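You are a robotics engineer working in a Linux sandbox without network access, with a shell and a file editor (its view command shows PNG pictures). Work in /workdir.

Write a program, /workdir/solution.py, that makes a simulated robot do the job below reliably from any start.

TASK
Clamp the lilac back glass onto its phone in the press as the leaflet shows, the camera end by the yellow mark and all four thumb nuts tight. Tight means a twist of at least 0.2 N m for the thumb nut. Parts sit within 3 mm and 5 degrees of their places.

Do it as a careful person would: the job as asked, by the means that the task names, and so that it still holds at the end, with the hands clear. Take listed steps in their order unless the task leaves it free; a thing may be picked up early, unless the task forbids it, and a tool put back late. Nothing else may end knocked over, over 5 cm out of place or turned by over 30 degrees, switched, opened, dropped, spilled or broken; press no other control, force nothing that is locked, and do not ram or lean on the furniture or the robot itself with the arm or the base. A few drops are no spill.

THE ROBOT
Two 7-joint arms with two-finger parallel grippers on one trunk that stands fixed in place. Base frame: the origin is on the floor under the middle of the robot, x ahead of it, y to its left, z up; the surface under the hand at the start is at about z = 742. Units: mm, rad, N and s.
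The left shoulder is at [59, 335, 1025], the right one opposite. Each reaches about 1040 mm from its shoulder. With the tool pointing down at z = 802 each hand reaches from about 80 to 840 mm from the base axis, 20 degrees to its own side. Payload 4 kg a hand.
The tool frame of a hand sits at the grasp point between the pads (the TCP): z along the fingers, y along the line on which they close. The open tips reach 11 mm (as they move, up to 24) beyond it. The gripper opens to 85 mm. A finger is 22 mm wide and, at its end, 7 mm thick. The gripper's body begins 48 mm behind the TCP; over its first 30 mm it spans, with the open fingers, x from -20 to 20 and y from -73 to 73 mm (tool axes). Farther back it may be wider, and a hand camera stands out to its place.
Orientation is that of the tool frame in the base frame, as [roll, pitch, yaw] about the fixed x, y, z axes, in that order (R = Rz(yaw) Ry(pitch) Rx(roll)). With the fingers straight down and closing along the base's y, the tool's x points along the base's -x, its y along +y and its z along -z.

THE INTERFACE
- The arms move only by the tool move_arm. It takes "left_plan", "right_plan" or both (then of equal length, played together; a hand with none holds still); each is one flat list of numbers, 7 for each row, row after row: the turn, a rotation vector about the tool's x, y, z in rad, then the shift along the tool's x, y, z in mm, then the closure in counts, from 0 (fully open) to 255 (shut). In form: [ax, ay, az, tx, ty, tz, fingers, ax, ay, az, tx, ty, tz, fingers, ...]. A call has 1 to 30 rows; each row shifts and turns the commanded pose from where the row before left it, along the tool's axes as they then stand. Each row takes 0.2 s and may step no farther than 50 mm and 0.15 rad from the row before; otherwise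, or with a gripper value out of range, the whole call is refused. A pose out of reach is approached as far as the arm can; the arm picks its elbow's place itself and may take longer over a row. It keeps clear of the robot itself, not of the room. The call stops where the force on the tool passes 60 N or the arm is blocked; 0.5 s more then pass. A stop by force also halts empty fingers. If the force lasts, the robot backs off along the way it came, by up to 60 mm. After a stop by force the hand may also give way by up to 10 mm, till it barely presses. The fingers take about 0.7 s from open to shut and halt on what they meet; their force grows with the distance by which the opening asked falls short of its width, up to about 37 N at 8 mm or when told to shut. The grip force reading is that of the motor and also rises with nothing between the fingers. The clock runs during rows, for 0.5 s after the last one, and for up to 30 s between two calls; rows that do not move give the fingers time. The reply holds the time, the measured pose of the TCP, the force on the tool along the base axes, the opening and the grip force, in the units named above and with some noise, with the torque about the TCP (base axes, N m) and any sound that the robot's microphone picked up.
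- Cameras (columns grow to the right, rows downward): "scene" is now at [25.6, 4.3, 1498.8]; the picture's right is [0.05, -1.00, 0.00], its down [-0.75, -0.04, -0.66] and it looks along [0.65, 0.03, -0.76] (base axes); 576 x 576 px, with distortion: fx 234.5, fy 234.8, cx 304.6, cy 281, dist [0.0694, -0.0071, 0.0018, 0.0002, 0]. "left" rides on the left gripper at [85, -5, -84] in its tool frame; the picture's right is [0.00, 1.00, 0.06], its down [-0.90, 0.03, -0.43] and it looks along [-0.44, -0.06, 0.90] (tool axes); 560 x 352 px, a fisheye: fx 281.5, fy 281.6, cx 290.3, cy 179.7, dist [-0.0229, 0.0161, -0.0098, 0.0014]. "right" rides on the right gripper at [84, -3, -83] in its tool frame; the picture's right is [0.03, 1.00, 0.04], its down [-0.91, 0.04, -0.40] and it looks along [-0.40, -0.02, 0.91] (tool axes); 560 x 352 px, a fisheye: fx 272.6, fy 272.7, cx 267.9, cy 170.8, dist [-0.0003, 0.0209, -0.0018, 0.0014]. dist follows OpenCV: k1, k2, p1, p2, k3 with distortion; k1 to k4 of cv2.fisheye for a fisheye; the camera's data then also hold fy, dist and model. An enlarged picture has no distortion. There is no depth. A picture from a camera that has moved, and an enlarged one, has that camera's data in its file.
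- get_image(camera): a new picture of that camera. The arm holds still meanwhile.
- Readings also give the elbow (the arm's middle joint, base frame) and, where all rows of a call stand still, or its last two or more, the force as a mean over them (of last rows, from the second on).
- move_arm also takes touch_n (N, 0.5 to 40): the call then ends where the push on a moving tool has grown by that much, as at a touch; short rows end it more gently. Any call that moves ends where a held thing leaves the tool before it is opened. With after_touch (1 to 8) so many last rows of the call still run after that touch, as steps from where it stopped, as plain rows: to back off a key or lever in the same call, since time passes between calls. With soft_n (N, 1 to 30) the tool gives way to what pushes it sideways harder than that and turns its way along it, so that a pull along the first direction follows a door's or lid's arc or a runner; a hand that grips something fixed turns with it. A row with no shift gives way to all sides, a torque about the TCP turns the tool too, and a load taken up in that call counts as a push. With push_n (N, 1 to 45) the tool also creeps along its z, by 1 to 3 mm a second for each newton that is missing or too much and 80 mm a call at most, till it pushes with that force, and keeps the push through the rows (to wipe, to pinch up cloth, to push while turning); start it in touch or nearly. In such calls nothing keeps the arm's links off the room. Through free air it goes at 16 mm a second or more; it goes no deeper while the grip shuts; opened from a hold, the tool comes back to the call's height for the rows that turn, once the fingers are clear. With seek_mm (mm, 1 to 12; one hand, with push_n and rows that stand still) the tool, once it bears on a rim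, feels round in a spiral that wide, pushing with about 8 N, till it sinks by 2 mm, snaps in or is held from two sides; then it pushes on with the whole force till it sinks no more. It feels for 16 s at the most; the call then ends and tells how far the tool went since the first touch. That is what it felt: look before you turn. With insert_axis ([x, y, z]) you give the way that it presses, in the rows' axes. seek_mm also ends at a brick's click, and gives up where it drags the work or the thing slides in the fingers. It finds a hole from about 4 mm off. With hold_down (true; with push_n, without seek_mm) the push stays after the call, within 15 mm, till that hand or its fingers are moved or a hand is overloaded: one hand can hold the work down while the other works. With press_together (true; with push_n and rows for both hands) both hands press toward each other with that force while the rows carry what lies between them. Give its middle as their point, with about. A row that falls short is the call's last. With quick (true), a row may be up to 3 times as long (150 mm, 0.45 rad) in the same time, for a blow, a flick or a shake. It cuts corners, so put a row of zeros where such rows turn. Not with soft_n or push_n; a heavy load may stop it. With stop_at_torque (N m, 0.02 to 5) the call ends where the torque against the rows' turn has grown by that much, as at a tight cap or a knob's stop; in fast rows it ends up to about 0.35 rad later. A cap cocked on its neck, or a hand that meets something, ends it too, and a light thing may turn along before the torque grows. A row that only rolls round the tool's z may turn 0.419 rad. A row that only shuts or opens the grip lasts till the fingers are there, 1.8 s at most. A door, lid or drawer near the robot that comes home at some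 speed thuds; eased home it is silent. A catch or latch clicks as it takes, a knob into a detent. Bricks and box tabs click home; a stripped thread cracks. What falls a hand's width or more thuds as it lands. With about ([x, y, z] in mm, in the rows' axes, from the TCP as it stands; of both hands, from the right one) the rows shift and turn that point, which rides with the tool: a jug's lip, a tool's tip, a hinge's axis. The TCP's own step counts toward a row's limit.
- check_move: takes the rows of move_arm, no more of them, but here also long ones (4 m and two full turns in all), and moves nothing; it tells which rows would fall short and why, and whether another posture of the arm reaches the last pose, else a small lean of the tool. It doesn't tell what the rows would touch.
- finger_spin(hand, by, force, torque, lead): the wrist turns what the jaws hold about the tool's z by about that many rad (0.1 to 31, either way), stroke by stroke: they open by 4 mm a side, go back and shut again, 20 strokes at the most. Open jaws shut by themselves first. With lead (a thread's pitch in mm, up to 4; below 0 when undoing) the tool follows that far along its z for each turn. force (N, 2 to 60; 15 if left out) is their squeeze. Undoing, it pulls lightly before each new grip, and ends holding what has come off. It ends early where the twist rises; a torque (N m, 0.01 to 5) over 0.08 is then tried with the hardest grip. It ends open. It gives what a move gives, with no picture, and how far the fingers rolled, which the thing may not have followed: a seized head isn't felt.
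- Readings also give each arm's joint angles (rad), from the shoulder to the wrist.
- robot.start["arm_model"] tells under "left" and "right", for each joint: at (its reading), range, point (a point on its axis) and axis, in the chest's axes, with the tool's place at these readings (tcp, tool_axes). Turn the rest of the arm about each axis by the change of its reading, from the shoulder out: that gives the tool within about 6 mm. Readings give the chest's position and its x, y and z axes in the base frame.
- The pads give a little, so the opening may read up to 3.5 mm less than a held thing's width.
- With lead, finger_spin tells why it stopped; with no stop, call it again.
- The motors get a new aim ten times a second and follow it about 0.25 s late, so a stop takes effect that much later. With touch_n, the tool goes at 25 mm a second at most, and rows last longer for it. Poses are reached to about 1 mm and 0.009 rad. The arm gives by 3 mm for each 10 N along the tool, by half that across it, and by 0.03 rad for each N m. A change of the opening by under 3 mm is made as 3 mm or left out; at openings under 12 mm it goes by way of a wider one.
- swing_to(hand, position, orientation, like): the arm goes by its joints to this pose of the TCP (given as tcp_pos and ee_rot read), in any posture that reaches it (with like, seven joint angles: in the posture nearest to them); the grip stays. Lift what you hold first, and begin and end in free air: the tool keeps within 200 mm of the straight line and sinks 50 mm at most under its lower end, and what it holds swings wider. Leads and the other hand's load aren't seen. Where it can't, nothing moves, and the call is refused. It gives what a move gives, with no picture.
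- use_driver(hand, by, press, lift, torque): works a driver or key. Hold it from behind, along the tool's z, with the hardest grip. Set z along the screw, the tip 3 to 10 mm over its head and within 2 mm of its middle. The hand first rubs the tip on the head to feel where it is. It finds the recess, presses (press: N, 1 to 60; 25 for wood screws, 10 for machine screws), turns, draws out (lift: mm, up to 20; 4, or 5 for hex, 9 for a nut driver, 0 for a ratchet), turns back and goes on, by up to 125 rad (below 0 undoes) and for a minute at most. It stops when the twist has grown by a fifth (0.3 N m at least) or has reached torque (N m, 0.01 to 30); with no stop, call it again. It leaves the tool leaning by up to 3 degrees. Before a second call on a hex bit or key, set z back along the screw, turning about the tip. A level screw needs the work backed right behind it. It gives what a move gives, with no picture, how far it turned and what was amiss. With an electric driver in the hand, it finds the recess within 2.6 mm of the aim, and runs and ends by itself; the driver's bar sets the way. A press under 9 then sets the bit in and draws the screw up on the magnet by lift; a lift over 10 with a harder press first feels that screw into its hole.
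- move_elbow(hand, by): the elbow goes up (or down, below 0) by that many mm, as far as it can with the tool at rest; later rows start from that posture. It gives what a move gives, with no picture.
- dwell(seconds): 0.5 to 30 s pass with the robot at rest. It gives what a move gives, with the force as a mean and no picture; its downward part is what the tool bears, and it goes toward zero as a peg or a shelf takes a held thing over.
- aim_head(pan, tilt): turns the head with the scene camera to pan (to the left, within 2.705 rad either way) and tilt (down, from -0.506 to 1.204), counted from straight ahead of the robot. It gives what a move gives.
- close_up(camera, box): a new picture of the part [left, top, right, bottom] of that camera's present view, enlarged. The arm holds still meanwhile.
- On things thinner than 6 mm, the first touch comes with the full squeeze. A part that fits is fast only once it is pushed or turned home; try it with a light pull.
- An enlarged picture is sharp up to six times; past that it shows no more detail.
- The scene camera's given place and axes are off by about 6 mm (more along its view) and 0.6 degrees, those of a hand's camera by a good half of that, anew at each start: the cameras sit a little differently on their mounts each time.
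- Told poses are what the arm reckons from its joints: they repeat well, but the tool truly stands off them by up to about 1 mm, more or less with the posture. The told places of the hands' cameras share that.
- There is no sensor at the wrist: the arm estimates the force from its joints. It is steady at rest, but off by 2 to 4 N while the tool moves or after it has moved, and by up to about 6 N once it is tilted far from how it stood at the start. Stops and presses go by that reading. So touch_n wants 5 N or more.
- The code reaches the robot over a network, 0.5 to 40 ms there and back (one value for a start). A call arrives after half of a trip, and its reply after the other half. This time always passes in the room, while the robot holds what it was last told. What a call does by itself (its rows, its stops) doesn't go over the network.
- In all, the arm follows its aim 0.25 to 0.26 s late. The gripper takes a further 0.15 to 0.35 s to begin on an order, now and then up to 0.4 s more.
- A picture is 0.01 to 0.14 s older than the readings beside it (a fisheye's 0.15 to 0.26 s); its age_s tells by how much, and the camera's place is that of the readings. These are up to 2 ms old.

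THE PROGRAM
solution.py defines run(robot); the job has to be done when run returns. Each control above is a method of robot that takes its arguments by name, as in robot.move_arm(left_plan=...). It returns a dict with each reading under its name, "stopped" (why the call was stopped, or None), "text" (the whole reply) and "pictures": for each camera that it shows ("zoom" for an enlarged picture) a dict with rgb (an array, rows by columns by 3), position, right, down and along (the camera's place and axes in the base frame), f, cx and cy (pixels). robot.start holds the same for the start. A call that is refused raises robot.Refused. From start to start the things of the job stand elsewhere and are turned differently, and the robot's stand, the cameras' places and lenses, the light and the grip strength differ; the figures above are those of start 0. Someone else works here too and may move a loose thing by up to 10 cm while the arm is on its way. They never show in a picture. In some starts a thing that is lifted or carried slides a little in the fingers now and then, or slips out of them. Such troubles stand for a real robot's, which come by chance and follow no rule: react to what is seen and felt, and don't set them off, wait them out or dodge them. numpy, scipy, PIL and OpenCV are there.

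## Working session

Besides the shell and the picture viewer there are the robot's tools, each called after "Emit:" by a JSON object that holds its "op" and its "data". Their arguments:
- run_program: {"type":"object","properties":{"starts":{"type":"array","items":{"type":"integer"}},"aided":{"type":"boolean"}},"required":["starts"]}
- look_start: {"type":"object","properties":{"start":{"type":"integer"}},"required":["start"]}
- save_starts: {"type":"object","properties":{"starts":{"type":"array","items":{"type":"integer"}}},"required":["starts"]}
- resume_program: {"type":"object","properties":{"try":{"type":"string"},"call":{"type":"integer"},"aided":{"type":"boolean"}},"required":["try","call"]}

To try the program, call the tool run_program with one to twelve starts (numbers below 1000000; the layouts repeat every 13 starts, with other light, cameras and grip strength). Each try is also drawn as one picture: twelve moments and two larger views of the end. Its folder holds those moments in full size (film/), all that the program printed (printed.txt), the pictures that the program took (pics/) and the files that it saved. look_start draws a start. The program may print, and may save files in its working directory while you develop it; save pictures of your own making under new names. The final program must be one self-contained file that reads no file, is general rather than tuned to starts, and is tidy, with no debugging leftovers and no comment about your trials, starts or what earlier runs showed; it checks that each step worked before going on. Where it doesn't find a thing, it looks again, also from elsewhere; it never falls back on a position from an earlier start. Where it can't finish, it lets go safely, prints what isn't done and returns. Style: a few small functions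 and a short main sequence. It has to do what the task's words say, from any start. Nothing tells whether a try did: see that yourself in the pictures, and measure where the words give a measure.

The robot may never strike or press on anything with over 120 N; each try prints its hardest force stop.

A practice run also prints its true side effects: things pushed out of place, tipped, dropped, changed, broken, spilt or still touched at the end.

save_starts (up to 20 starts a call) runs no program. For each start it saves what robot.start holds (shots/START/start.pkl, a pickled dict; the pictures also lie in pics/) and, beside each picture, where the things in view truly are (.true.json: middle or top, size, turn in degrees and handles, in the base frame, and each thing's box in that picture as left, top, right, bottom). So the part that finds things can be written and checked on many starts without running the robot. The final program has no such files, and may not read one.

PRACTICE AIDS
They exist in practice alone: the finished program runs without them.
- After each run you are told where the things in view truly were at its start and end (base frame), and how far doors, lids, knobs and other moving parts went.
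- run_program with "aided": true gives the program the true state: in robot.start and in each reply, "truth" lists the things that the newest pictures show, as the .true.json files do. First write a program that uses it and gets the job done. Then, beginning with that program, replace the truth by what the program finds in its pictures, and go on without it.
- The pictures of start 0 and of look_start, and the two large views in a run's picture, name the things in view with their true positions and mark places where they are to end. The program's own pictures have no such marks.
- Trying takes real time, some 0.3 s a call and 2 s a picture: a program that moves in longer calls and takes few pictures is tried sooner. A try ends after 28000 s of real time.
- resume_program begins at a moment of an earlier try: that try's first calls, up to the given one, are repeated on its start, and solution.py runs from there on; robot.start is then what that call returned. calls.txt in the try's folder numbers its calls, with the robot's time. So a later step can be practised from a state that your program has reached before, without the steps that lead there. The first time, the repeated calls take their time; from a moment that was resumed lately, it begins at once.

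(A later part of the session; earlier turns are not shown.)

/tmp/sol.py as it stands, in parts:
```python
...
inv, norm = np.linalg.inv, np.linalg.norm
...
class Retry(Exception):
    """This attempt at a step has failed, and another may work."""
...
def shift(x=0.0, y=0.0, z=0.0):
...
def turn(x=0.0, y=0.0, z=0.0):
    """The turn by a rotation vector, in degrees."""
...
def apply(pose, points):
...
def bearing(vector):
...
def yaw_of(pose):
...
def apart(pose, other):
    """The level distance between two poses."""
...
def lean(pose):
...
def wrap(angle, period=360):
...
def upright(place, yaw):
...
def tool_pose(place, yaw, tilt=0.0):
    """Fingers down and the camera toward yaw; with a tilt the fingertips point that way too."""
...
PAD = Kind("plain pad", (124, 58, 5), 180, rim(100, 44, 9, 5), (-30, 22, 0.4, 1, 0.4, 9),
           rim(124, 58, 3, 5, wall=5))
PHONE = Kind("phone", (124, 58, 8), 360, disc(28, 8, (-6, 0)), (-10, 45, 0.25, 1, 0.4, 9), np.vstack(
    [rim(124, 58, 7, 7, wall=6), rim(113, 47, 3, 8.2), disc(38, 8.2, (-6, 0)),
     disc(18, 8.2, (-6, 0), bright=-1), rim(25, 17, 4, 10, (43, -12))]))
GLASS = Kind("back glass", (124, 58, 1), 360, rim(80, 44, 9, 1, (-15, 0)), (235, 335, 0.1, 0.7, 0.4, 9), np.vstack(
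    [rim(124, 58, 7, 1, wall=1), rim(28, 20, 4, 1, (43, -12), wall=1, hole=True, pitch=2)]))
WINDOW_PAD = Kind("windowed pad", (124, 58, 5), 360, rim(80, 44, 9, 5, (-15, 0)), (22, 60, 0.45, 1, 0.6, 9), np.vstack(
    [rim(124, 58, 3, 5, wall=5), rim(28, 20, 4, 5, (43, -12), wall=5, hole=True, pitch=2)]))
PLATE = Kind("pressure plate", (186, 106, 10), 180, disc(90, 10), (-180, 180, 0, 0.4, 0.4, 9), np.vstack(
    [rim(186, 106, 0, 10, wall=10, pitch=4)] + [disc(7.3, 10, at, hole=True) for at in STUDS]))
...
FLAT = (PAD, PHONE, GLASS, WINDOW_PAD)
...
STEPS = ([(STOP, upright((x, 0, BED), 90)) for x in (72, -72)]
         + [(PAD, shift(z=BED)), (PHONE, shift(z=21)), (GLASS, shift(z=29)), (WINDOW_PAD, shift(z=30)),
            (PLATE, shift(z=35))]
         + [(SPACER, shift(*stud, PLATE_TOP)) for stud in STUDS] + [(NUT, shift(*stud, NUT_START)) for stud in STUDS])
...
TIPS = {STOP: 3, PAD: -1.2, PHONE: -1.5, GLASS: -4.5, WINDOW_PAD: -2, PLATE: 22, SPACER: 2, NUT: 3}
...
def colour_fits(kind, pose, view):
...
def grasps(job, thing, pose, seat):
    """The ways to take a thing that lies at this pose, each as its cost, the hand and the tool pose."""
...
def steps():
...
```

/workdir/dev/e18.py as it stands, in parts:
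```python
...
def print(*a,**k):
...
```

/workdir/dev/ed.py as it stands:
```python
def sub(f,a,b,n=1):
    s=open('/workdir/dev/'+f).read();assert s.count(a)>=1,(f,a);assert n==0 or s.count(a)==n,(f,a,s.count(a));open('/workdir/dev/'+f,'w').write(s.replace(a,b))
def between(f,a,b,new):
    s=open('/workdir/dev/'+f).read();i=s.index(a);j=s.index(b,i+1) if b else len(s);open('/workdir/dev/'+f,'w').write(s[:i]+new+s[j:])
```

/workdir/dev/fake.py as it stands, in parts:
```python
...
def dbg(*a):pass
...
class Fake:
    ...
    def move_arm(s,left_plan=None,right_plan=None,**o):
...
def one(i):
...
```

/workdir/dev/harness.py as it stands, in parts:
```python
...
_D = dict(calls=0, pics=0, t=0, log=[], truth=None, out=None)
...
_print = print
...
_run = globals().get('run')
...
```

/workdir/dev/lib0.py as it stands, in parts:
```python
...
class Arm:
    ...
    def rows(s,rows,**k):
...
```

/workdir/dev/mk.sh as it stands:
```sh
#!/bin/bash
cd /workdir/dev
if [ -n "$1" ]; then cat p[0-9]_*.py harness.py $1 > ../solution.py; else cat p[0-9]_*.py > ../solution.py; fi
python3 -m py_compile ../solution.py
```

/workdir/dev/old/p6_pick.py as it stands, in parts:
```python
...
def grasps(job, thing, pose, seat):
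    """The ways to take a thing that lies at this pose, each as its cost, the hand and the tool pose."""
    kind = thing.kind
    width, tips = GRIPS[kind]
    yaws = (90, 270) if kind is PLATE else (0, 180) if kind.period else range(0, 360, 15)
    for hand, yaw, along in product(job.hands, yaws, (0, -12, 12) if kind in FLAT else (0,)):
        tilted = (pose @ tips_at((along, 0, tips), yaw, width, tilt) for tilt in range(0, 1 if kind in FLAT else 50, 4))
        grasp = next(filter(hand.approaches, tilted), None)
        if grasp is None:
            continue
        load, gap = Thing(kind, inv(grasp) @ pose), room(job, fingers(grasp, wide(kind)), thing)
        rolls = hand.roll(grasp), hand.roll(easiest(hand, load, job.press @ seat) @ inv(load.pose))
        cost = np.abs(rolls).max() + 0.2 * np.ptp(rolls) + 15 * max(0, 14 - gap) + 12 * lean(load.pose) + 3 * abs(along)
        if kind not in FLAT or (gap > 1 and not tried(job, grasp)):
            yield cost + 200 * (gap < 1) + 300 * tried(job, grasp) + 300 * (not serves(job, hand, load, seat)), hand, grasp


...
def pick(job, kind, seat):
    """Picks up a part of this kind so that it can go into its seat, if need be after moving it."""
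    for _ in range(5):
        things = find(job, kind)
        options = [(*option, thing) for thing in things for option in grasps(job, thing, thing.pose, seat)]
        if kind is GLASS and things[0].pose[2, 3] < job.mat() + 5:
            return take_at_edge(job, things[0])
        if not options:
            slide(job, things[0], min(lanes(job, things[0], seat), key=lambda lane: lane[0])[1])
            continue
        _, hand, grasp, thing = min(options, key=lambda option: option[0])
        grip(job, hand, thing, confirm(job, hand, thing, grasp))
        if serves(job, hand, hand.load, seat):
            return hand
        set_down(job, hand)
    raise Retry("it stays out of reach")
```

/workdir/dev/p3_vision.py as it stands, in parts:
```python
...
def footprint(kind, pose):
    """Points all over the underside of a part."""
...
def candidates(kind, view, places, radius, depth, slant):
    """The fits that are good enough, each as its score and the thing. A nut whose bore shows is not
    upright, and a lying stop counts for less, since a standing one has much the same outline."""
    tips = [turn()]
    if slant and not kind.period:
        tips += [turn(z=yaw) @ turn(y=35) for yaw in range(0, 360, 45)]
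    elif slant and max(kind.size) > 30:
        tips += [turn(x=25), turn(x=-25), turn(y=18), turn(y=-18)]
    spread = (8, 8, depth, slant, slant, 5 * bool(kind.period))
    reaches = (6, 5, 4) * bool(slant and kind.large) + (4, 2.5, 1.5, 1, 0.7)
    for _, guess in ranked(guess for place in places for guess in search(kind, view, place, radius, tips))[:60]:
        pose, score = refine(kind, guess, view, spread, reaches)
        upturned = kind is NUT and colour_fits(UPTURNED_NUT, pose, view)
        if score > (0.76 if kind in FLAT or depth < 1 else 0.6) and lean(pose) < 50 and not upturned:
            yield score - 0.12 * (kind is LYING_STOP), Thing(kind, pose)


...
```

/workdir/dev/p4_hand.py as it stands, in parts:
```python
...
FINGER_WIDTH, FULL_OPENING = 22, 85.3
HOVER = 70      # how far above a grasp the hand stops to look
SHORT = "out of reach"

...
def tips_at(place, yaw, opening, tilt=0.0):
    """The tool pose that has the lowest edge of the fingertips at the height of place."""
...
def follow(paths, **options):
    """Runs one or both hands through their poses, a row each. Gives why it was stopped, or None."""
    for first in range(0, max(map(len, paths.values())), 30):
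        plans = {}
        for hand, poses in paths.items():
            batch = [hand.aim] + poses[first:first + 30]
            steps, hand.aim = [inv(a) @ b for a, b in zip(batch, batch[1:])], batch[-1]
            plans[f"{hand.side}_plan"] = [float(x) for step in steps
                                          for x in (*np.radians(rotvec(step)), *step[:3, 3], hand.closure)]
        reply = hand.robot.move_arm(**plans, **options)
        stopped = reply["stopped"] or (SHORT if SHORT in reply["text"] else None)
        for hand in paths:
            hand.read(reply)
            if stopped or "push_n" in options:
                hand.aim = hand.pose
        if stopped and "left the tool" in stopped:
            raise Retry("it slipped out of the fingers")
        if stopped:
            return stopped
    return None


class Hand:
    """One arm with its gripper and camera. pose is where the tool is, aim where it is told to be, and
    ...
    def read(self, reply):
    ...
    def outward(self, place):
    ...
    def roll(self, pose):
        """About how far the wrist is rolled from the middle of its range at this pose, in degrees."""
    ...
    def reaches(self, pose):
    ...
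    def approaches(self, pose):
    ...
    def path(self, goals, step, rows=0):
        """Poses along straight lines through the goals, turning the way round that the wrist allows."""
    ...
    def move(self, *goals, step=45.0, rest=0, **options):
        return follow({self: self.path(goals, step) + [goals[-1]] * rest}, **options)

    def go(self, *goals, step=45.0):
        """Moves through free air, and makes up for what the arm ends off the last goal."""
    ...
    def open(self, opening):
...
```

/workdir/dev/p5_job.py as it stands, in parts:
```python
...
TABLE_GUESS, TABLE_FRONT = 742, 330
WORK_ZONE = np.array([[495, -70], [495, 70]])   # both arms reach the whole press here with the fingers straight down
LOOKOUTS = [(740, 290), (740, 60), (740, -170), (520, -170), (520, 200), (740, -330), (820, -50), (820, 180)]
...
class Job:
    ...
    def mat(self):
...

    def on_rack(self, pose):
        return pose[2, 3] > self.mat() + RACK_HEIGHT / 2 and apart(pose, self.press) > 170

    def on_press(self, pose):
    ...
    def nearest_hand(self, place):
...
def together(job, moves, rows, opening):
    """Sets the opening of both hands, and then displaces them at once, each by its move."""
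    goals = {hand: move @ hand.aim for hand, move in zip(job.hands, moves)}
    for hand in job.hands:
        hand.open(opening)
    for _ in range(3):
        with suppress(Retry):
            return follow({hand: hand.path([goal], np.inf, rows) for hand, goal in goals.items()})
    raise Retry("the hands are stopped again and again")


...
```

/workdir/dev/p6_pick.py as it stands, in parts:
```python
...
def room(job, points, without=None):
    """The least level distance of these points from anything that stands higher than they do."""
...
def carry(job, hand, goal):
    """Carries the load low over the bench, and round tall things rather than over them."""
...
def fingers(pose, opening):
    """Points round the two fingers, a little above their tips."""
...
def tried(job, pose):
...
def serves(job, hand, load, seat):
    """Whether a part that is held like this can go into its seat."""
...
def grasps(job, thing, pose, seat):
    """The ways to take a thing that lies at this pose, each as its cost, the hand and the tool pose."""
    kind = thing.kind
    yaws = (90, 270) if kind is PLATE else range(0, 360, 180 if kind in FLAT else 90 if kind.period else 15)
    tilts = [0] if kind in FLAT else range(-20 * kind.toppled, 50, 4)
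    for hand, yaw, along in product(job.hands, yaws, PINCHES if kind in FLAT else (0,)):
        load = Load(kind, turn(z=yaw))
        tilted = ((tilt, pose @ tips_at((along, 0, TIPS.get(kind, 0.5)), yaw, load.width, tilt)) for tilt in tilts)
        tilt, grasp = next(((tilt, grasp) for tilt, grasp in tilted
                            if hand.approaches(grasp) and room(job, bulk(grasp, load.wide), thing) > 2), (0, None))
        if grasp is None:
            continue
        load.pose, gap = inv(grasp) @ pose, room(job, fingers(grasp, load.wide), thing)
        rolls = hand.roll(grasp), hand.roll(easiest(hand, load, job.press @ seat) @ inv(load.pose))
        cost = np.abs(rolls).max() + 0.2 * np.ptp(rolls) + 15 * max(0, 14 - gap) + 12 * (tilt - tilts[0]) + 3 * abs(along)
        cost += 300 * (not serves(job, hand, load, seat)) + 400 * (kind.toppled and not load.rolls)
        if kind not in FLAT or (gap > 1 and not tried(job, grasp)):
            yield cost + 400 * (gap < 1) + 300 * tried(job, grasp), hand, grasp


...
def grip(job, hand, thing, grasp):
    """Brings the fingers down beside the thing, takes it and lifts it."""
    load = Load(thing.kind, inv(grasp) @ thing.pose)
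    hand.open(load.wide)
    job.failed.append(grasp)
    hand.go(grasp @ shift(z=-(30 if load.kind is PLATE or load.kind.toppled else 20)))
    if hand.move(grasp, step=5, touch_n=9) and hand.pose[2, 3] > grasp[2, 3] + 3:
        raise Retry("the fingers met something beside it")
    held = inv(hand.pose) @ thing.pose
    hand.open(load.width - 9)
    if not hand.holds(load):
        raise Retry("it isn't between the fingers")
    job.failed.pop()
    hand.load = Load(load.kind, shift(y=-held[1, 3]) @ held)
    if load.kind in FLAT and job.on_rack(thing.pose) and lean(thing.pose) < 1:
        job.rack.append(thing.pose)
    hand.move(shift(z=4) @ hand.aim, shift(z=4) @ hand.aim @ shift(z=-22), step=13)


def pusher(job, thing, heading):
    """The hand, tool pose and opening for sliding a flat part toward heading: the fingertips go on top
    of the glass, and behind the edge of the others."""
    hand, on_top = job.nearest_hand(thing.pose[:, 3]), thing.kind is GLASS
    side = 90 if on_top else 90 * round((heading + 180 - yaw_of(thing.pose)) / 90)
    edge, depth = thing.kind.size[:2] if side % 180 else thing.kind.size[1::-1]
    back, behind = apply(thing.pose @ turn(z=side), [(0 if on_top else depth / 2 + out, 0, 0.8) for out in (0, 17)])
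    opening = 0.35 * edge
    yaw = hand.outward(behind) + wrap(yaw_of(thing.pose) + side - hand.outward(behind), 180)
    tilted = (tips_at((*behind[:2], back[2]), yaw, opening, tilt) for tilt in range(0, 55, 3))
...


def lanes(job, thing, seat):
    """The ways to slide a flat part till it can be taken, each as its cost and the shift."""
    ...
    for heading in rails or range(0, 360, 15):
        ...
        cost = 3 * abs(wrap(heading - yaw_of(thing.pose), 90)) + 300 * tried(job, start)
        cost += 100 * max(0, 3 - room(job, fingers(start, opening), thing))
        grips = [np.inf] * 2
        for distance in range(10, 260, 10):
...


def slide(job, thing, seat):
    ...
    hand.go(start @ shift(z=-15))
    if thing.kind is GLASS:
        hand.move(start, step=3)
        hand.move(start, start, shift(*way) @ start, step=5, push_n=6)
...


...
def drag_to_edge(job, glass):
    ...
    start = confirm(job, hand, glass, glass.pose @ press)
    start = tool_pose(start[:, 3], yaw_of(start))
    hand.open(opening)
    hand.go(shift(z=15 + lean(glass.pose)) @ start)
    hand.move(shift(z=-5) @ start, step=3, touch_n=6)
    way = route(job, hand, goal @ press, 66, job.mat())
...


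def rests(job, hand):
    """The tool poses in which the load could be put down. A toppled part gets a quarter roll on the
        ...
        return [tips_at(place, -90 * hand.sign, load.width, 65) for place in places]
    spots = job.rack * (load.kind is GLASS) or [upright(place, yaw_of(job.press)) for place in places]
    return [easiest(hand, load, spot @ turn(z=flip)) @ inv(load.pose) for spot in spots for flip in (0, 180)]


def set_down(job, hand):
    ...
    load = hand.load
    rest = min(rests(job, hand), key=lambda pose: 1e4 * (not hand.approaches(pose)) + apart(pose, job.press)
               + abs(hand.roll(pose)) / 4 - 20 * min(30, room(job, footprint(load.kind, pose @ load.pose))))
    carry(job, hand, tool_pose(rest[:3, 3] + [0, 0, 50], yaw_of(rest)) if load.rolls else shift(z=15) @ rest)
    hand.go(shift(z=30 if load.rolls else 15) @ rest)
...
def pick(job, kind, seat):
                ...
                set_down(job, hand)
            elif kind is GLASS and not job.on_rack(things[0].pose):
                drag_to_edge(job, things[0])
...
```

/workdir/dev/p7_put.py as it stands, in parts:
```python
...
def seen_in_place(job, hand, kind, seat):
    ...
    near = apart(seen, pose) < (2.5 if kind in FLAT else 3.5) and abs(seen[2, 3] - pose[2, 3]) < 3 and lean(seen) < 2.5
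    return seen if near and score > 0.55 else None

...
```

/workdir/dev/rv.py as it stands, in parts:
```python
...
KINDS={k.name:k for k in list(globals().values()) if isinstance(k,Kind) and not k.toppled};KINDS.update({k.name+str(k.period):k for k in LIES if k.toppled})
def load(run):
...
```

View /workdir/view/m.png

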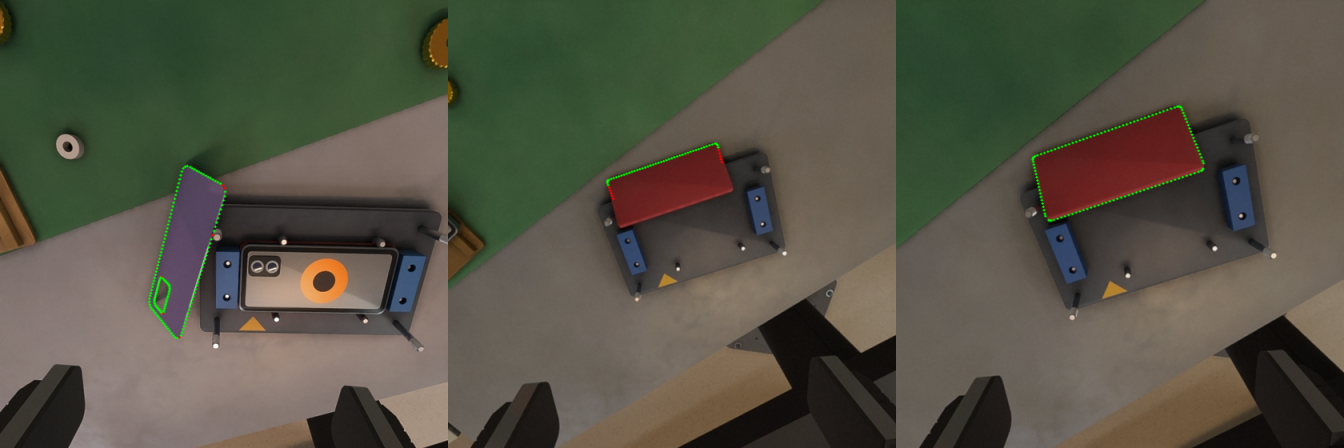

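```bash
cd /workdir/dev && cat > t9.py <<'E'
import sys; A=sys.argv[1:]; sys.argv=['x']; __name__='x'
exec(open('/workdir/dev/rv.py').read())
from collections import defaultdict
R=defaultdict(list)
for r in A:
    r=r.split('/')[-1]
    views,fits=load(r)
    for f in fits:
        if f['by']=='seen_in_place':
            k=KINDS[f['kind']];v=views[f['n']];v.boxes=f['boxes'];seen,pose=f['pose'],f['guess']
            near = apart(seen, pose) < (2.5 if k in FLAT else 3.5) and abs(seen[2, 3] - pose[2, 3]) < 3 and lean(seen) < 2.5
            T=[t for t in v.truth or [] if all(w in t['name'] for w in k.name.split())]
            there=any(norm(np.array(t['centre'][:2])-pose[:2,3])<4 and abs(t['foot_top_z'][0]-pose[2,3])<3 for t in T)
            R[k.name,there,bool(near),bool(colour_fits(k,seen,v))].append(f['q'])
for k in sorted(R): print(k,len(R[k]),np.round([min(R[k]),np.median(R[k]),max(R[k])],2).tolist())
E
python3 t9.py ../runs/030_* ../runs/034_*; cat fake.py | head -70
```

```text
('back glass', False, False, False) 23 [0.66, 0.76, 0.86]
('back glass', False, True, False) 3 [0.39, 0.52, 0.8]
('back glass', True, True, True) 10 [0.71, 0.98, 1.0]
('end stop', False, True, False) 11 [0.02, 0.06, 0.17]
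('end stop', True, True, True) 32 [0.91, 0.94, 0.97]
('phone', False, False, True) 2 [0.22, 0.23, 0.25]
('phone', False, True, True) 6 [0.2, 0.24, 0.28]
('phone', True, True, True) 16 [0.93, 0.96, 0.98]
('plain pad', False, False, False) 1 [0.44, 0.44, 0.44]
('plain pad', False, True, False) 11 [0.15, 0.35, 0.41]
('plain pad', True, True, True) 16 [0.93, 0.98, 1.0]
('pressure plate', False, True, False) 5 [0.17, 0.19, 0.19]
('pressure plate', True, True, True) 11 [0.62, 0.86, 0.88]
('spacer', False, True, True) 8 [0.28, 0.36, 0.42]
('spacer', True, True, True) 44 [0.81, 0.87, 0.96]
('thumb nut', False, True, False) 12 [0.06, 0.12, 0.3]
('thumb nut', True, True, True) 176 [0.78, 0.97, 1.0]
('windowed pad', False, False, False) 1 [0.62, 0.62, 0.62]
('windowed pad', False, True, False) 3 [0.46, 0.49, 0.55]
('windowed pad', True, True, True) 11 [0.93, 0.97, 0.98]
"""kinematic smoke test: python3 fake.py [slip_probability] [n]"""
import pickle,json,glob,sys,traceback,random,io,contextlib
src=''.join(open(f).read() for f in sorted(glob.glob('/workdir/dev/p[0-9]_*.py')));open('/tmp/sol.py','w').write(src)
exec(compile(src,'/tmp/sol.py','exec'))
def dbg(*a):pass
def six(p):return 0
def checkpoint(*a):pass
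if 'run' not in globals(): exec(open('/workdir/dev/e8.py').read());run=dev
ALL=(PRESS,STOP,PAD,PHONE,GLASS,WINDOW_PAD,PLATE,SPACER,NUT)
class Fake:
    class Refused(Exception):pass
    def __init__(s,n,p):
        s.start=pickle.load(open(f'/workdir/shots/{n}/start.pkl','rb'));s.p=p;s.calls=0
        T=json.load(open(f'/workdir/shots/{n}/pics/000_scene.true.json'));T=T if isinstance(T,list) else T['things']
        s.T=[Thing([k for k in ALL if all(w in t['name'].split() for w in k.name.split())][0],upright((*t['centre'][:2],t['foot_top_z'][0]),t['yaw'])) for t in T]
        s.press=s.T[0];s.table=s.press.pose[2,3]-2
        s.H={x:Hand(s,x) for x in('left','right')};s.held={'left':[],'right':[]}
    def reply(s,stop=None,text=''):
        r=dict(stopped=stop,text=text,pictures={},t=0);s.calls+=1
        for x,h in s.H.items(): r.update({x+'_tcp_pos':h.pose[:3,3].tolist(),x+'_ee_rot':Rotation.from_matrix(h.pose[:3,:3]).as_euler('xyz').tolist(),x+'_grip_width':float(h.opening),x+'_force':[0,0,0],x+'_torque':[0,0,.4*bool(s.held[x] and getattr(s,'tight',0))],x+'_joint angles':[0]*6+[-h.sign*np.radians(h.roll(h.pose))]})
        return r
    def settle(s,t,fell=0):
        l=inv(s.press.pose)@t.pose
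        if t.kind.toppled and lean(t.pose)>50:
            c=body(t.kind,t.pose)[0];y=bearing(t.pose[:3,1]);k=t.kind
            t.kind=LYING_NUT if k is UPTURNED_NUT else UPTURNED_NUT if k is LYING_NUT and t.pose[2,0]<0 else family(k)[0]
            t.pose=upright(c[:,3],bearing(-t.pose[:3,2]) if k is UPTURNED_NUT else y)
        if fell: t.kind=random.choice(family(t.kind))
        for k,seat in STEPS:
            if k is t.kind and apart(l,seat)<2: t.pose=shift(z=seat[2,3]-l[2,3])@t.pose;return
        rack=t.kind in FLAT and t.pose[1,3]>220 and t.pose[0,3]>600
        t.pose=upright((*t.pose[:2,3],s.table+(45 if abs(l[0,3])<95 and abs(l[1,3])<55 and t.kind is not PRESS else 16 if rack else 2*(t.pose[0,3]>590))),yaw_of(t.pose))
    def move_arm(s,left_plan=None,right_plan=None,**o):
        P={x:np.reshape(p,(-1,7)) for x,p in(('left',left_plan),('right',right_plan)) if p is not None};json.dumps([left_plan,right_plan,o])
        for x,rows in P.items():
            assert 1<=len(rows)<=30 and norm(rows[:,:3],axis=1).max()<=.15 and norm(rows[:,3:6],axis=1).max()<=50,'refused'
            h=s.H[x]
            for r in rows:
                old=h.pose;h.pose=h.pose@shift(*r[3:6])@turn(*np.degrees(r[:3]));ask=max(0,85.3-r[6]/3);tip=apply(h.pose,[0,0,tip_depth(h.opening)])
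                if norm(apply(h.pose,[0,0,-WRIST_TO_TCP])-h.shoulder)>ARM_SPAN+12: h.pose=old;return s.reply(None,SHORT)
                if s.held[x] and ask>h.opening:
                    if len(s.held[x])==1: s.settle(s.held[x][0][0])
                    s.held[x]=[]
                if not s.held[x]:
                    for t in s.T[::-1]:
                        l=apply(inv(t.pose),tip);w=6 if t.kind is PRESS else Load(t.kind,inv(h.pose)@t.pose).width
                        if ask<w<h.opening and (min(norm(l[:2]-STUDS,axis=1))<12 and l[2]<45 if t.kind is PRESS else abs(l[0])<(50 if t.kind in FLAT else 7) and abs(l[1])<7 and abs(l[2]-TIPS.get(t.kind,2)-2)<7):
                            on=[u for u in s.T if apart(u.pose,s.press.pose)<95] if t.kind is NUT and t.pose[2,3]>s.table+50 and t.pose[2,3]<s.table+57.5 else [t]
                            s.held[x]=[(u,inv(h.pose)@u.pose) for u in on];ask=w;break
                    h.opening=ask
                    for t in s.T:
                        l=apply(inv(t.pose),apply(old,[0,0,tip_depth(h.opening)]));d=(h.pose-old)[:3,3];m=apply(inv(t.pose),tip)
                        if t.kind is GLASS and 'push_n' in o and abs(l[0])<62 and abs(l[1])<29: z=t.pose[2,3];t.pose=h.pose@inv(old)@t.pose;t.pose[2,3]=z
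                        elif t.kind in FLAT+(STOP,) and o.get('touch_n')==15 and l[2]<12 and abs(m[0])<t.kind.size[0]/2+11 and abs(m[1])<t.kind.size[1]/2+11: t.pose=shift(d[0],d[1])@t.pose
                if s.held[x] and norm(r[3:6])<1e-6 and abs(r[2])>.01 and len(s.held[x])>1:
                    n=min([t for t in s.T if t.kind is NUT],key=lambda t:apart(t.pose,h.pose));s.tight=n.pose[2,3]-s.press.pose[2,3]<NUT_HOME-.3
                    if not s.tight: n.pose=shift(z=-r[2]/6.28)@n.pose
                    s.held[x]=[(u,inv(h.pose)@u.pose) for u,g in s.held[x]]
                    if s.tight and 'stop_at_torque' in o: return s.reply('torque')
                for t,g in s.held[x]: t.pose=h.pose@g
                l=apply(inv(s.press.pose),apply(old,[0,0,tip_depth(h.opening)]))
                if x=='left' and len(P)==2 and abs(lean(old)-40)<1 and abs(abs(l[0])-85)<1 and abs(r[4])>.5:
                    for t in [u for u in s.T if apart(u.pose,s.press.pose)<95]: t.pose=h.pose@inv(old)@t.pose
                if len(s.held[x])==1 and norm(r[3:6])>10 and random.random()<s.p: s.settle(s.held[x][0][0],1);s.held[x]=[];h.opening=max(0,85.3-r[6]/3);return s.reply('the held thing left the tool')
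                l=apply(inv(s.press.pose),tip)
                if not s.held[x] and norm(l[:2])<25 and l[2]<16: h.pose=shift(z=16-l[2])@h.pose;return s.reply('touch')
                if tip[2]<s.table-8 and tip[0]>320: h.pose=old;return s.reply('touch')
        return s.reply()
    def close_up(s,camera,box):
        h=s.H[camera];f,c,_=h.lens;b=np.reshape(box,(2,2));a=(b.mean(0)-c)/f;p=h.pose@h.mount@turn(*np.degrees([-a[1],a[0],0]));json.dumps(box)
```

```bash
cd /workdir/dev && mkdir -p old/v34 && cp p[0-9]_*.py old/v34/ && cat > edit.py <<'E'
from ed import *
sub('p7_put.py','return seen if near and score > 0.55 else None','return seen if near and score > 0.55 and colour_fits(kind, seen, view) else None')
sub('p3_vision.py','lean(pose) < 50 and','lean(pose) < (70 if kind in FLAT else 50) and')
sub('p4_hand.py','SHORT = "out of reach"','SHORT, LOST = "out of reach", "left the tool"')
sub('p4_hand.py','''        if stopped and "left the tool" in stopped:
            raise Retry("it slipped out of the fingers")
        if stopped:
            return stopped
''','''        if stopped:
            return LOST if LOST in stopped else stopped
''')
sub('p4_hand.py','''        return follow({self: self.path(goals, step) + [goals[-1]] * rest}, **options)
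''','''        for _ in range(5):
            stopped = follow({self: self.path(goals, step) + [goals[-1]] * rest}, **options)
            if stopped != LOST:
                return stopped
            if self.load:
                break
        raise Retry("it slipped out of the fingers")
''')
sub('p5_job.py','''        with suppress(Retry):
            return follow({hand: hand.path([goal], np.inf, rows) for hand, goal in goals.items()})
''','''        if follow({hand: hand.path([goal], np.inf, rows) for hand, goal in goals.items()}) != LOST:
            return
''')
sub('p5_job.py','[[495, -70], [495, 70]]','[[470, -70], [470, 70]]')
sub('p6_pick.py','''    tilts = [0] if kind in FLAT else range(-20 * kind.toppled, 50, 4)
''','''    tilts = [0] if kind in FLAT else range(-20 * kind.toppled, 50, 4)
    tips = TIPS.get(kind, 0.5) + 2.2 * (kind in FLAT and job.on_press(pose))
''')
sub('p6_pick.py','(along, 0, TIPS.get(kind, 0.5))','(along, 0, tips)')
sub('p6_pick.py','''        if grasp is None:
            continue
        load.pose, gap''','''        bare = apply(pose, (along, 0, 0)) > (job.edge - FINGER_WIDTH / 2, 0, job.mat() + 5)
        if grasp is None or (kind is GLASS and bare[0] and not bare[2]):
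            continue
        load.pose, gap''')
sub('p6_pick.py','''        bare = apply(pose, (along, 0, 0)) > (job.edge - FINGER_WIDTH / 2, 0, job.mat() + 5)
        if grasp is None or (kind is GLASS and bare[0] and not bare[2]):''','''        if grasp is None or (kind is GLASS and job.on_bench(pose @ shift(along))):''')
sub('p5_job.py','''    def on_rack(self, pose):''','''    def on_bench(self, pose):
        return pose[2, 3] < self.mat() + 5 and pose[0, 3] > self.edge - FINGER_WIDTH / 2

    def on_rack(self, pose):''')
between('p6_pick.py','def pusher(','def lanes(','''def laid_on(thing, pose, opening):
    """The tool pose raised or lowered till the fingertips just touch the top of a flat part."""
    lowest = apply(inv(thing.pose), fingers(pose, opening))[:, 2].min()
    return shift(z=(thing.kind.size[2] + 0.8 - lowest) / thing.pose[2, 2]) @ pose


def dragged(thing, heading):
    """Whether a flat part is slid from on top, as the glass and a leaning part going downhill are, or from behind."""
    return thing.kind is GLASS or (lean(thing.pose) > 12 and abs(wrap(heading - bearing(thing.pose[:3, 2]))) < 60)


def pusher(job, thing, heading):
    """The hand, tool pose and opening for sliding a flat part toward heading."""
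    hand, on_top = job.nearest_hand(thing.pose[:, 3]), dragged(thing, heading)
    side = 90 if on_top else 90 * round((heading + 180 - yaw_of(thing.pose)) / 90)
    edge, depth = thing.kind.size[:2] if side % 180 else thing.kind.size[1::-1]
    back, behind = apply(thing.pose @ turn(z=side), [(depth / 2 + out, 0, 0.8) for out in (0, 17)])
    place, opening = apply(thing.pose, (0, 0, 18)) if on_top else np.r_[behind[:2], back[2]], 0.35 * edge
    yaw = hand.outward(place) + wrap(yaw_of(thing.pose) + side - hand.outward(place), 180)
    tilted = (tips_at(place, yaw, opening, tilt) for tilt in range(0, 55, 3))
    starts = (laid_on(thing, pose, opening) if on_top else pose for pose in tilted)
    return hand, next(filter(hand.approaches, starts), None), opening


''')
sub('p6_pick.py','''        cost += 100 * max(0, 3 - room(job, fingers(start, opening), thing))
''','''        cost += 100 * max(0, 3 - room(job, fingers(start, opening), thing)) - 400 * dragged(thing, heading)
''')
sub('p6_pick.py','''    if thing.kind is GLASS:
        hand.move(start, step=3)''','''    if dragged(thing, bearing(way)):
        hand.move(start, step=3)''')
sub('p6_pick.py','''    start = tool_pose(start[:, 3], yaw_of(start))
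    hand.open(opening)
    hand.go(shift(z=15 + lean(glass.pose)) @ start)
''','''    start = laid_on(glass, tool_pose(start[:, 3], yaw_of(start)), opening)
    hand.open(opening)
    hand.go(shift(z=15) @ start)
''')
sub('p6_pick.py','''            elif kind is GLASS and not job.on_rack(things[0].pose):''','''            elif kind is GLASS and job.on_bench(things[0].pose):''')
sub('p6_pick.py','''    spots = job.rack * (load.kind is GLASS) or [upright(place, yaw_of(job.press)) for place in places]
''','''    spots = job.rack * (load.kind is GLASS) + [upright(place, yaw_of(job.press)) for place in places]
''')
between('p6_pick.py','    rest = min(rests(job, hand)','    carry(job, hand, tool_pose','''
    def cost(pose):
        bare = load.kind is GLASS and job.on_bench(pose @ load.pose)
        return (1e4 * (not hand.approaches(pose)) + 1e3 * (bare + tried(job, pose)) + apart(pose, job.press)
                + abs(hand.roll(pose)) / 4 - 20 * min(30, room(job, footprint(load.kind, pose @ load.pose))))

    rest = min(rests(job, hand), key=cost)
    job.failed.append(rest)
''')
sub('p6_pick.py','''    hand.open(load.wide)
    hand.load = None
''','''    hand.open(load.wide)
    hand.load = None
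    job.failed.pop()
''')
E
python3 edit.py && python3 fake.py 0.015 26 2>&1 | tail -30 | cut -c1-200; grep "358 896s" ../runs/034_start4/dbg.txt | head -1 | cut -c150-500
```

```text
/tmp/sol.py:378: RuntimeWarning: invalid value encountered in divide
  seen = np.c_[(hue - low[0]) % 360 + low[0], saturation, value / np.median(view.rgb[::8, ::8].max(axis=2))]
/tmp/sol.py:378: RuntimeWarning: invalid value encountered in divide
  seen = np.c_[(hue - low[0]) % 360 + low[0], saturation, value / np.median(view.rgb[::8, ::8].max(axis=2))]
0:209/1 placed 1 ['Stopped, as fitting the end stop failed again and again. Not done: fit', "fitting the end stop: it doesn't sit in its place"] 
1:186/3 placed 0 ['Stopped, as fitting the end stop failed again and again. Not done: fit', "fitting the end stop: it doesn't sit in its place"] 
2:189/0 placed 1 ['Stopped, as fitting the end stop failed again and again. Not done: fit', "fitting the end stop: it doesn't sit in its place"] 
3:198/1 placed 1 ['Stopped, as fitting the end stop failed again and again. Not done: fit', "fitting the end stop: it doesn't sit in its place"] 
4:203/0 placed 1 ['Stopped, as fitting the end stop failed again and again. Not done: fit', "fitting the end stop: it doesn't sit in its place"] 
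5:179/2 placed 1 ['Stopped, as fitting the end stop failed again and again. Not done: fit', "fitting the end stop: it doesn't sit in its place"] 
6:197/1 placed 1 ['Stopped, as fitting the end stop failed again and again. Not done: fit', "fitting the end stop: it doesn't sit in its place"] 
7:203/0 placed 1 ['Stopped, as fitting the end stop failed again and again. Not done: fit', "fitting the end stop: it doesn't sit in its place"] 
8:195/1 placed 1 ['Stopped, as fitting the end stop failed again and again. Not done: fit', "fitting the end stop: it doesn't sit in its place"] 
9:192/2 placed 1 ['Stopped, as fitting the end stop failed again and again. Not done: fit', "fitting the end stop: it doesn't sit in its place"] 
10:197/1 placed 1 ['Stopped, as fitting the end stop failed again and again. Not done: fit', "fitting the end stop: it doesn't sit in its place"] 
11:207/2 placed 1 ['Stopped, as fitting the end stop failed again and again. Not done: fit', "fitting the end stop: it doesn't sit in its place"] 
12:188/2 placed 1 ['Stopped, as fitting the end stop failed again and again. Not done: fit', "fitting the end stop: it doesn't sit in its place"] 
13:209/4 placed 1 ['Stopped, as fitting the end stop failed again and again. Not done: fit', "fitting the end stop: it doesn't sit in its place"] 
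14:203/0 placed 1 ['Stopped, as fitting the end stop failed again and again. Not done: fit', "fitting the end stop: it doesn't sit in its place"] 
15:183/1 placed 1 ['Stopped, as fitting the end stop failed again and again. Not done: fit', "fitting the end stop: it doesn't sit in its place"] 
16:189/4 placed 1 ['Stopped, as fitting the end stop failed again and again. Not done: fit', "fitting the end stop: it doesn't sit in its place"] 
17:211/1 placed 1 ['Stopped, as fitting the end stop failed again and again. Not done: fit', "fitting the end stop: it doesn't sit in its place"] 
18:194/1 placed 1 ['Stopped, as fitting the end stop failed again and again. Not done: fit', "fitting the end stop: it doesn't sit in its place"] 
19:193/2 placed 1 ['Stopped, as fitting the end stop failed again and again. Not done: fit', "fitting the end stop: it doesn't sit in its place"] 
20:200/3 placed 1 ['Stopped, as fitting the end stop failed again and again. Not done: fit', "fitting the end stop: it doesn't sit in its place"] 
21:190/2 placed 1 ['Stopped, as fitting the end stop failed again and again. Not done: fit', "fitting the end stop: it doesn't sit in its place"] 
22:203/0 placed 1 ['Stopped, as fitting the end stop failed again and again. Not done: fit', "fitting the end stop: it doesn't sit in its place"] 
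23:202/0 placed 1 ['Stopped, as fitting the end stop failed again and again. Not done: fit', "fitting the end stop: it doesn't sit in its place"] 
24:203/0 placed 1 ['Stopped, as fitting the end stop failed again and again. Not done: fit', "fitting the end stop: it doesn't sit in its place"] 
25:200/0 placed 1 ['Stopped, as fitting the end stop failed again and again. Not done: fit', "fitting the end stop: it doesn't sit in its place"] 
each, approached as far as the arm can: row 10 (row 10: joint 4 at its end (1 is 
```

```bash
cd /workdir/dev && cat > edit.py <<'E'
from ed import *
sub('p6_pick.py','''            elif kind is GLASS and job.on_bench(things[0].pose):''','''            elif kind is GLASS and not job.on_rack(things[0].pose):''')
sub('fake.py','def dbg(*a):pass','def colour_fits(*a):return True\ndef dbg(*a):pass')
E
python3 edit.py; python3 fake.py 0.015 26 2>&1 | cut -c1-100 | grep -v "placed 15 \['Done" | head; cat > e19.py <<'E'
import random as _rnd
_carry=carry
def carry(job,hand,goal):
    k=hand.load.kind.name;late=0
    if _sys._getframe(1).f_code.co_name=='lower_in' and _D['todo'].get(k,0)>0:
        _D['todo'][k]-=1;late=_rnd.random()<LATE
        if not late: _D['drop']=_rnd.random()**POW
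    _carry(job,hand,goal)
    if late: _D['drop']=.01+.6*_rnd.random()
def _hook(r,n,k):
    if n=='move_arm' and _D.get('drop'):
        key=[a for a in k if 'plan' in a][0];rows=np.reshape(k[key],(-1,7)).copy();i=max(0,int(_D['drop']*(len(rows)-1))-2);_D['drop']=None
        dbg('DROP at row',i,'of',len(rows));c=rows[0,6];rows[i:,6]-=30;rows=rows[:i+4];r.move_arm(**{key:rows.ravel().tolist()});rep=dict(r.move_arm(**{key:[0]*6+[c]}));_D['calls']+=1;rep['stopped']='the held thing left the tool';return rep
    return getattr(r,n)(**k)
def dev(robot):
    _rnd.seed(str(robot.start['left_tcp_pos'])+SEED);_D['hook']=_hook;_D['todo']={k.name:n for k,n in TODO}
    global steps
    S=[s for s in steps() if s[1] not in (start_nut,tighten,put_press_back)][:UPTO];steps=lambda:S
    _run(robot)
SEED,UPTO,LATE,POW='b',9,.15,.7
TODO=[(PAD,1),(PHONE,1),(GLASS,1),(WINDOW_PAD,1),(PLATE,1)]
_pr=print
def print(*a,**k):
    if 'file' in k: _print(*a,**k)
    elif 'slipped' in str(a[0]): dbg('PRINT',*a)
    else: _pr(*[str(x)[:70] for x in a],**k)
E
./mk.sh e19.py; nproc
```

```text
0:470/6 1:541/11 2:432/6 3:209/2 placed 4 ['Stopped, as fitting the back glass failed again and agai
4:456/5 5:437/5 6:271/3 placed 10 ['Stopped, as fitting the spacer failed again and again. Not done:
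7:192/1 placed 4 ['Stopped, as fitting the back glass failed again and again. Not done: f', "fitting
8:374/2 9:580/12 10:389/3 11:440/4 12:248/3 placed 4 ['Stopped, as fitting the back glass failed aga
13:600/10 14:415/3 15:200/3 placed 4 ['Stopped, as fitting the back glass failed again and again. No
16:452/7 17:479/6 18:437/4 19:398/5 20:521/9 21:417/5 22:416/5 23:384/2 24:455/4 25:391/2 
2
```

```bash
cd /workdir/dev && python3 fake.py 0.015 8 2>&1 | cut -c1-400; sed -n '72,110p' fake.py | cut -c1-260
```

```text
0:470/6 1:541/11 2:432/6 3:209/2 placed 4 ['Stopped, as fitting the back glass failed again and again. Not done: f', "fitting the back glass: the table's edge can't be felt"] 
4:456/5 5:437/5 6:271/3 placed 10 ['Stopped, as fitting the spacer failed again and again. Not done: fitti', 'fitting the spacer: the right arm falls short'] 
7:192/1 placed 4 ['Stopped, as fitting the back glass failed again and again. Not done: f', "fitting the back glass: the table's edge can't be felt"] 
        return dict(pictures={'zoom':dict(rgb=np.zeros((560,560,3),np.uint8),position=p[:3,3],right=p[:3,0],down=p[:3,1],along=p[:3,2],f=280/np.tan((b[1]-b[0]).max()/2/f),cx=280,cy=280)})
    def finger_spin(s,hand,by,**o):
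        json.dumps([by,o]);s.H[hand].opening=40;s.spun=1;s.held[hand]=[]
        n=min([t for t in s.T if t.kind is NUT],key=lambda t:apart(t.pose,s.H[hand].pose));left=n.pose[2,3]-s.press.pose[2,3]-NUT_HOME;d=min(left,min(by,15)/6.28);n.pose=shift(z=-d)@n.pose
        r=s.reply('the twist at the wrist rose to the torque asked for' if d==left else None);r['fingers rolled']=d*6.28;return r
def same(k,a,b): return b@turn(z=k.period*round(wrap(yaw_of(a)-yaw_of(b))/k.period) if k.period else yaw_of(a)-yaw_of(b))
def refine(kind,guess,view,spread,*a,**k):
    t=min([t for t in W.T if t.kind.edges is kind.edges],key=lambda t:norm((t.pose-guess)[:,3]),default=None)
    return (same(kind,guess,t.pose),.95) if t and norm((t.pose-guess)[:,3])<8 else (guess,.1)
def detect(kinds,view,place,radius,depth,offsets=((0,0,0),),slant=0):
    return sorted([Thing(t.kind,t.pose.copy()) for t in W.T if any(t.kind.edges is k.edges for k in kinds) and any(norm(t.pose[:2,3]-p[:2])<radius and abs(t.pose[2,3]-p[2])<max(4,depth+2) for p in place[:3]+np.array(offsets)) and view.sees(apply(t.pose,t.kind.
def find_stud(view,top): return top
def one(i):
    global W
    random.seed(i);W=Fake(i%13,float(sys.argv[1]) if len(sys.argv)>1 else 0);out=io.StringIO();err=''
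    try:
        with contextlib.redirect_stdout(out): run(W)
    except GiveUp as e: err='GIVEUP '+str(e)
    except Exception as e: err=' '.join(f'{x.name}:{x.lineno}' for x in traceback.extract_tb(e.__traceback__)[-4:])+' '+repr(e)[:90]
    ok=sum(any(t.kind is k and norm((inv(W.press.pose)@t.pose-seat)[:,3])<6 for t in W.T) for k,seat in STEPS)
    L=out.getvalue().strip().split('\n')
    M=sorted(set(l[:70] for l in L if "slipped" not in l and l and "Done" not in l))
    return f'{i}:{W.calls}/{sum("slipped" in l for l in L)}'+(f' placed {ok} {M[:4]} {err}\n' if M or err or ok<15 else ' ')
if __name__=='__main__':
    from multiprocessing import Pool
    for r in Pool(2).imap(one,range(int(sys.argv[2]) if len(sys.argv)>2 else 13)): print(r,end='')
```

```bash
cd /workdir/dev && sed -i 's/tip\[2\]<s.table-8 and tip\[0\]>320/tip[2]<s.table-5.5 and tip[0]>320/' fake.py && python3 fake.py 0.015 26 2>&1 | cut -c1-300; cat > /tmp/d.py <<'E'
import sys;sys.argv=['x','0.015'];__name__='x'
exec(open('/workdir/dev/fake.py').read())
_go=Hand.go;N=[0]
def go(s,*g,**k):
    try:_go(s,*g,**k)
    except Retry as e:
        if 'short' in str(e) and N[0]<4: N[0]+=1;sys.stderr.write(f"{[f.name for f in traceback.extract_stack()[-5:-1]]} {s.side} {s.pose[:3,3].round()} {lean(s.pose):.0f} -> {g[-1][:3,3].round()} {lean(g[-1]):.0f} {yaw_of(g[-1]):.0f}\n")
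        raise
Hand.go=go;print(one(6)[:50])
E
python3 /tmp/d.py
```

```text
0:470/6 1:541/11 2:432/6 3:458/4 4:456/5 5:437/5 6:271/3 placed 10 ['Stopped, as fitting the spacer failed again and again. Not done: fitti', 'fitting the spacer: the right arm falls short'] 
7:439/4 8:374/2 9:580/12 10:389/3 11:440/4 12:469/6 13:600/10 14:415/3 15:477/6 16:452/7 17:479/6 18:437/4 19:398/5 20:521/9 21:417/5 22:416/5 23:384/2 24:455/4 25:391/2 
6:271/3 placed 10 ['Stopped, as fitting the spacer['install', 'pick', 'set_down', 'carry'] right [495. 213. 828.] 15 -> [ 480. -252.  817.] 0 90
['attempt', 'free_hand', 'set_down', 'carry'] right [495. 213. 828.] 15 -> [ 445. -252.  817.] 0 90
['attempt', 'free_hand', 'set_down', 'carry'] right [515. 198. 829.] 14 -> [ 410. -252.  817.] 0 90
['attempt', 'free_hand', 'set_down', 'carry'] right [515. 198. 829.] 14 -> [ 480. -252.  817.] 0 90
```

```bash
cd /workdir/dev && cat > edit.py <<'E'
from ed import *
sub('p6_pick.py','''        cost += 300 * (not serves(job, hand, load, seat)) + 400 * (kind.toppled and not load.rolls)
''','''        cost += 300 * (not serves(job, hand, load, seat))
        cost += kind.toppled * (400 * (not load.rolls) + norm(hand.shoulder - pose[:3, 3]) / 2)
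''')
E
python3 edit.py; python3 fake.py 0.015 52 2>&1 | cut -c1-420; ./mk.sh e19.py
```

```text
0:470/6 1:563/10 2:446/6 3:460/4 4:456/5 5:437/5 6:271/3 placed 10 ['Stopped, as fitting the spacer failed again and again. Not done: fitti', 'fitting the spacer: the right arm falls short'] 
7:439/4 8:374/2 9:592/12 10:389/3 11:438/4 12:469/6 13:561/9 14:415/3 15:477/6 16:452/7 17:479/6 18:437/4 19:398/5 20:521/9 21:417/5 22:416/5 23:384/2 24:454/4 25:391/2 26:484/6 27:546/7 28:473/5 29:530/10 30:565/9 31:338/3 placed 13 ['Stopped, as fitting the thumb nut failed again and again. Not done: fi', 'fitting the thumb nut: the left arm falls short'] 
32:449/11 33:541/10 34:387/1 35:427/3 36:440/7 37:527/9 38:526/9 39:563/10 40:479/5 41:375/1 42:455/7 43:428/4 44:498/11 45:425/4 46:422/4 placed 15 ['fitting the phone: the left hand met something on its way'] 
47:454/5 48:389/4 49:402/3 50:460/6 51:524/8 
```

```bash
cd /workdir/dev && cat >> /tmp/d.py <<'E'
_grip=grip
def grip(job,hand,thing,grasp):
    if thing.kind.toppled: sys.stderr.write(f"grip {thing.kind.name} {thing.pose[:3,3].round()} {yaw_of(thing.pose):.0f} {hand.side} {lean(grasp):.0f} {yaw_of(grasp):.0f} press {job.press[:2,3].round()} {[(round(c),h.side) for c,h,g in grasps(job,thing,thing.pose,STEPS[len(job.fitted)][1])]}\n")
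    _grip(job,hand,thing,grasp)
N[0]=3;one(6);N[0]=2;one(31)
E
python3 /tmp/d.py 2>&1 | tail -8 | cut -c1-250
```

```text
grip end stop [628. -74. 747.] -104 right 20 76 press [470.  70.] [(956, 'left'), (1399, 'left'), (805, 'left'), (1254, 'left'), (787, 'right'), (1147, 'right'), (713, 'right'), (1204, 'right')]
grip spacer [415. 132. 745.] -52 right 20 128 press [470.  70.] [(1571, 'left'), (2116, 'left'), (1360, 'left'), (1696, 'left'), (1706, 'right'), (2169, 'right'), (1316, 'right')]
['install', 'pick', 'set_down', 'carry'] right [495. 213. 828.] 15 -> [ 480. -252.  817.] 0 90
grip spacer [588. -10. 730.] -43 right 20 -43 press [470. -12.] [(816, 'left'), (1138, 'left'), (1173, 'left'), (742, 'right'), (1194, 'right'), (760, 'right')]
grip thumb nut [416. -97. 775.] -71 left 20 -71 press [470. -12.] [(1263, 'left'), (1690, 'left'), (1780, 'left'), (1753, 'left'), (1288, 'right'), (1598, 'right'), (1637, 'right')]
['install', 'pick', 'set_down', 'carry'] left [ 481. -157.  787.] 16 -> [480. 281. 802.] 0 -90
['attempt', 'free_hand', 'set_down', 'carry'] left [ 505. -157.  787.] 16 -> [445. 281. 802.] 0 -90
6:271/3 placed 10 ['Stopped, as fitting the spacer
```

```bash
cd /workdir/dev && cat > edit.py <<'E'
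from ed import *
sub('p6_pick.py','''    rest = min(rests(job, hand), key=cost)
    job.failed.append(rest)
''','''    rest, plumb = min(rests(job, hand), key=cost), shift(z=20) @ tool_pose(hand.aim[:, 3], yaw_of(hand.aim))
    job.failed.append(rest)
    if load.kind.toppled and hand.reaches(plumb):
        hand.go(plumb)
''')
E
python3 edit.py; python3 fake.py 0.015 52 2>&1 | cut -c1-420 | grep -o "[0-9]*:[0-9/]* placed.*"; ./mk.sh e19.py
```

```text
39:674/13 placed 15 ['fitting the thumb nut: the right arm falls short'] 
46:422/4 placed 15 ['fitting the phone: the left hand met something on its way'] 
```

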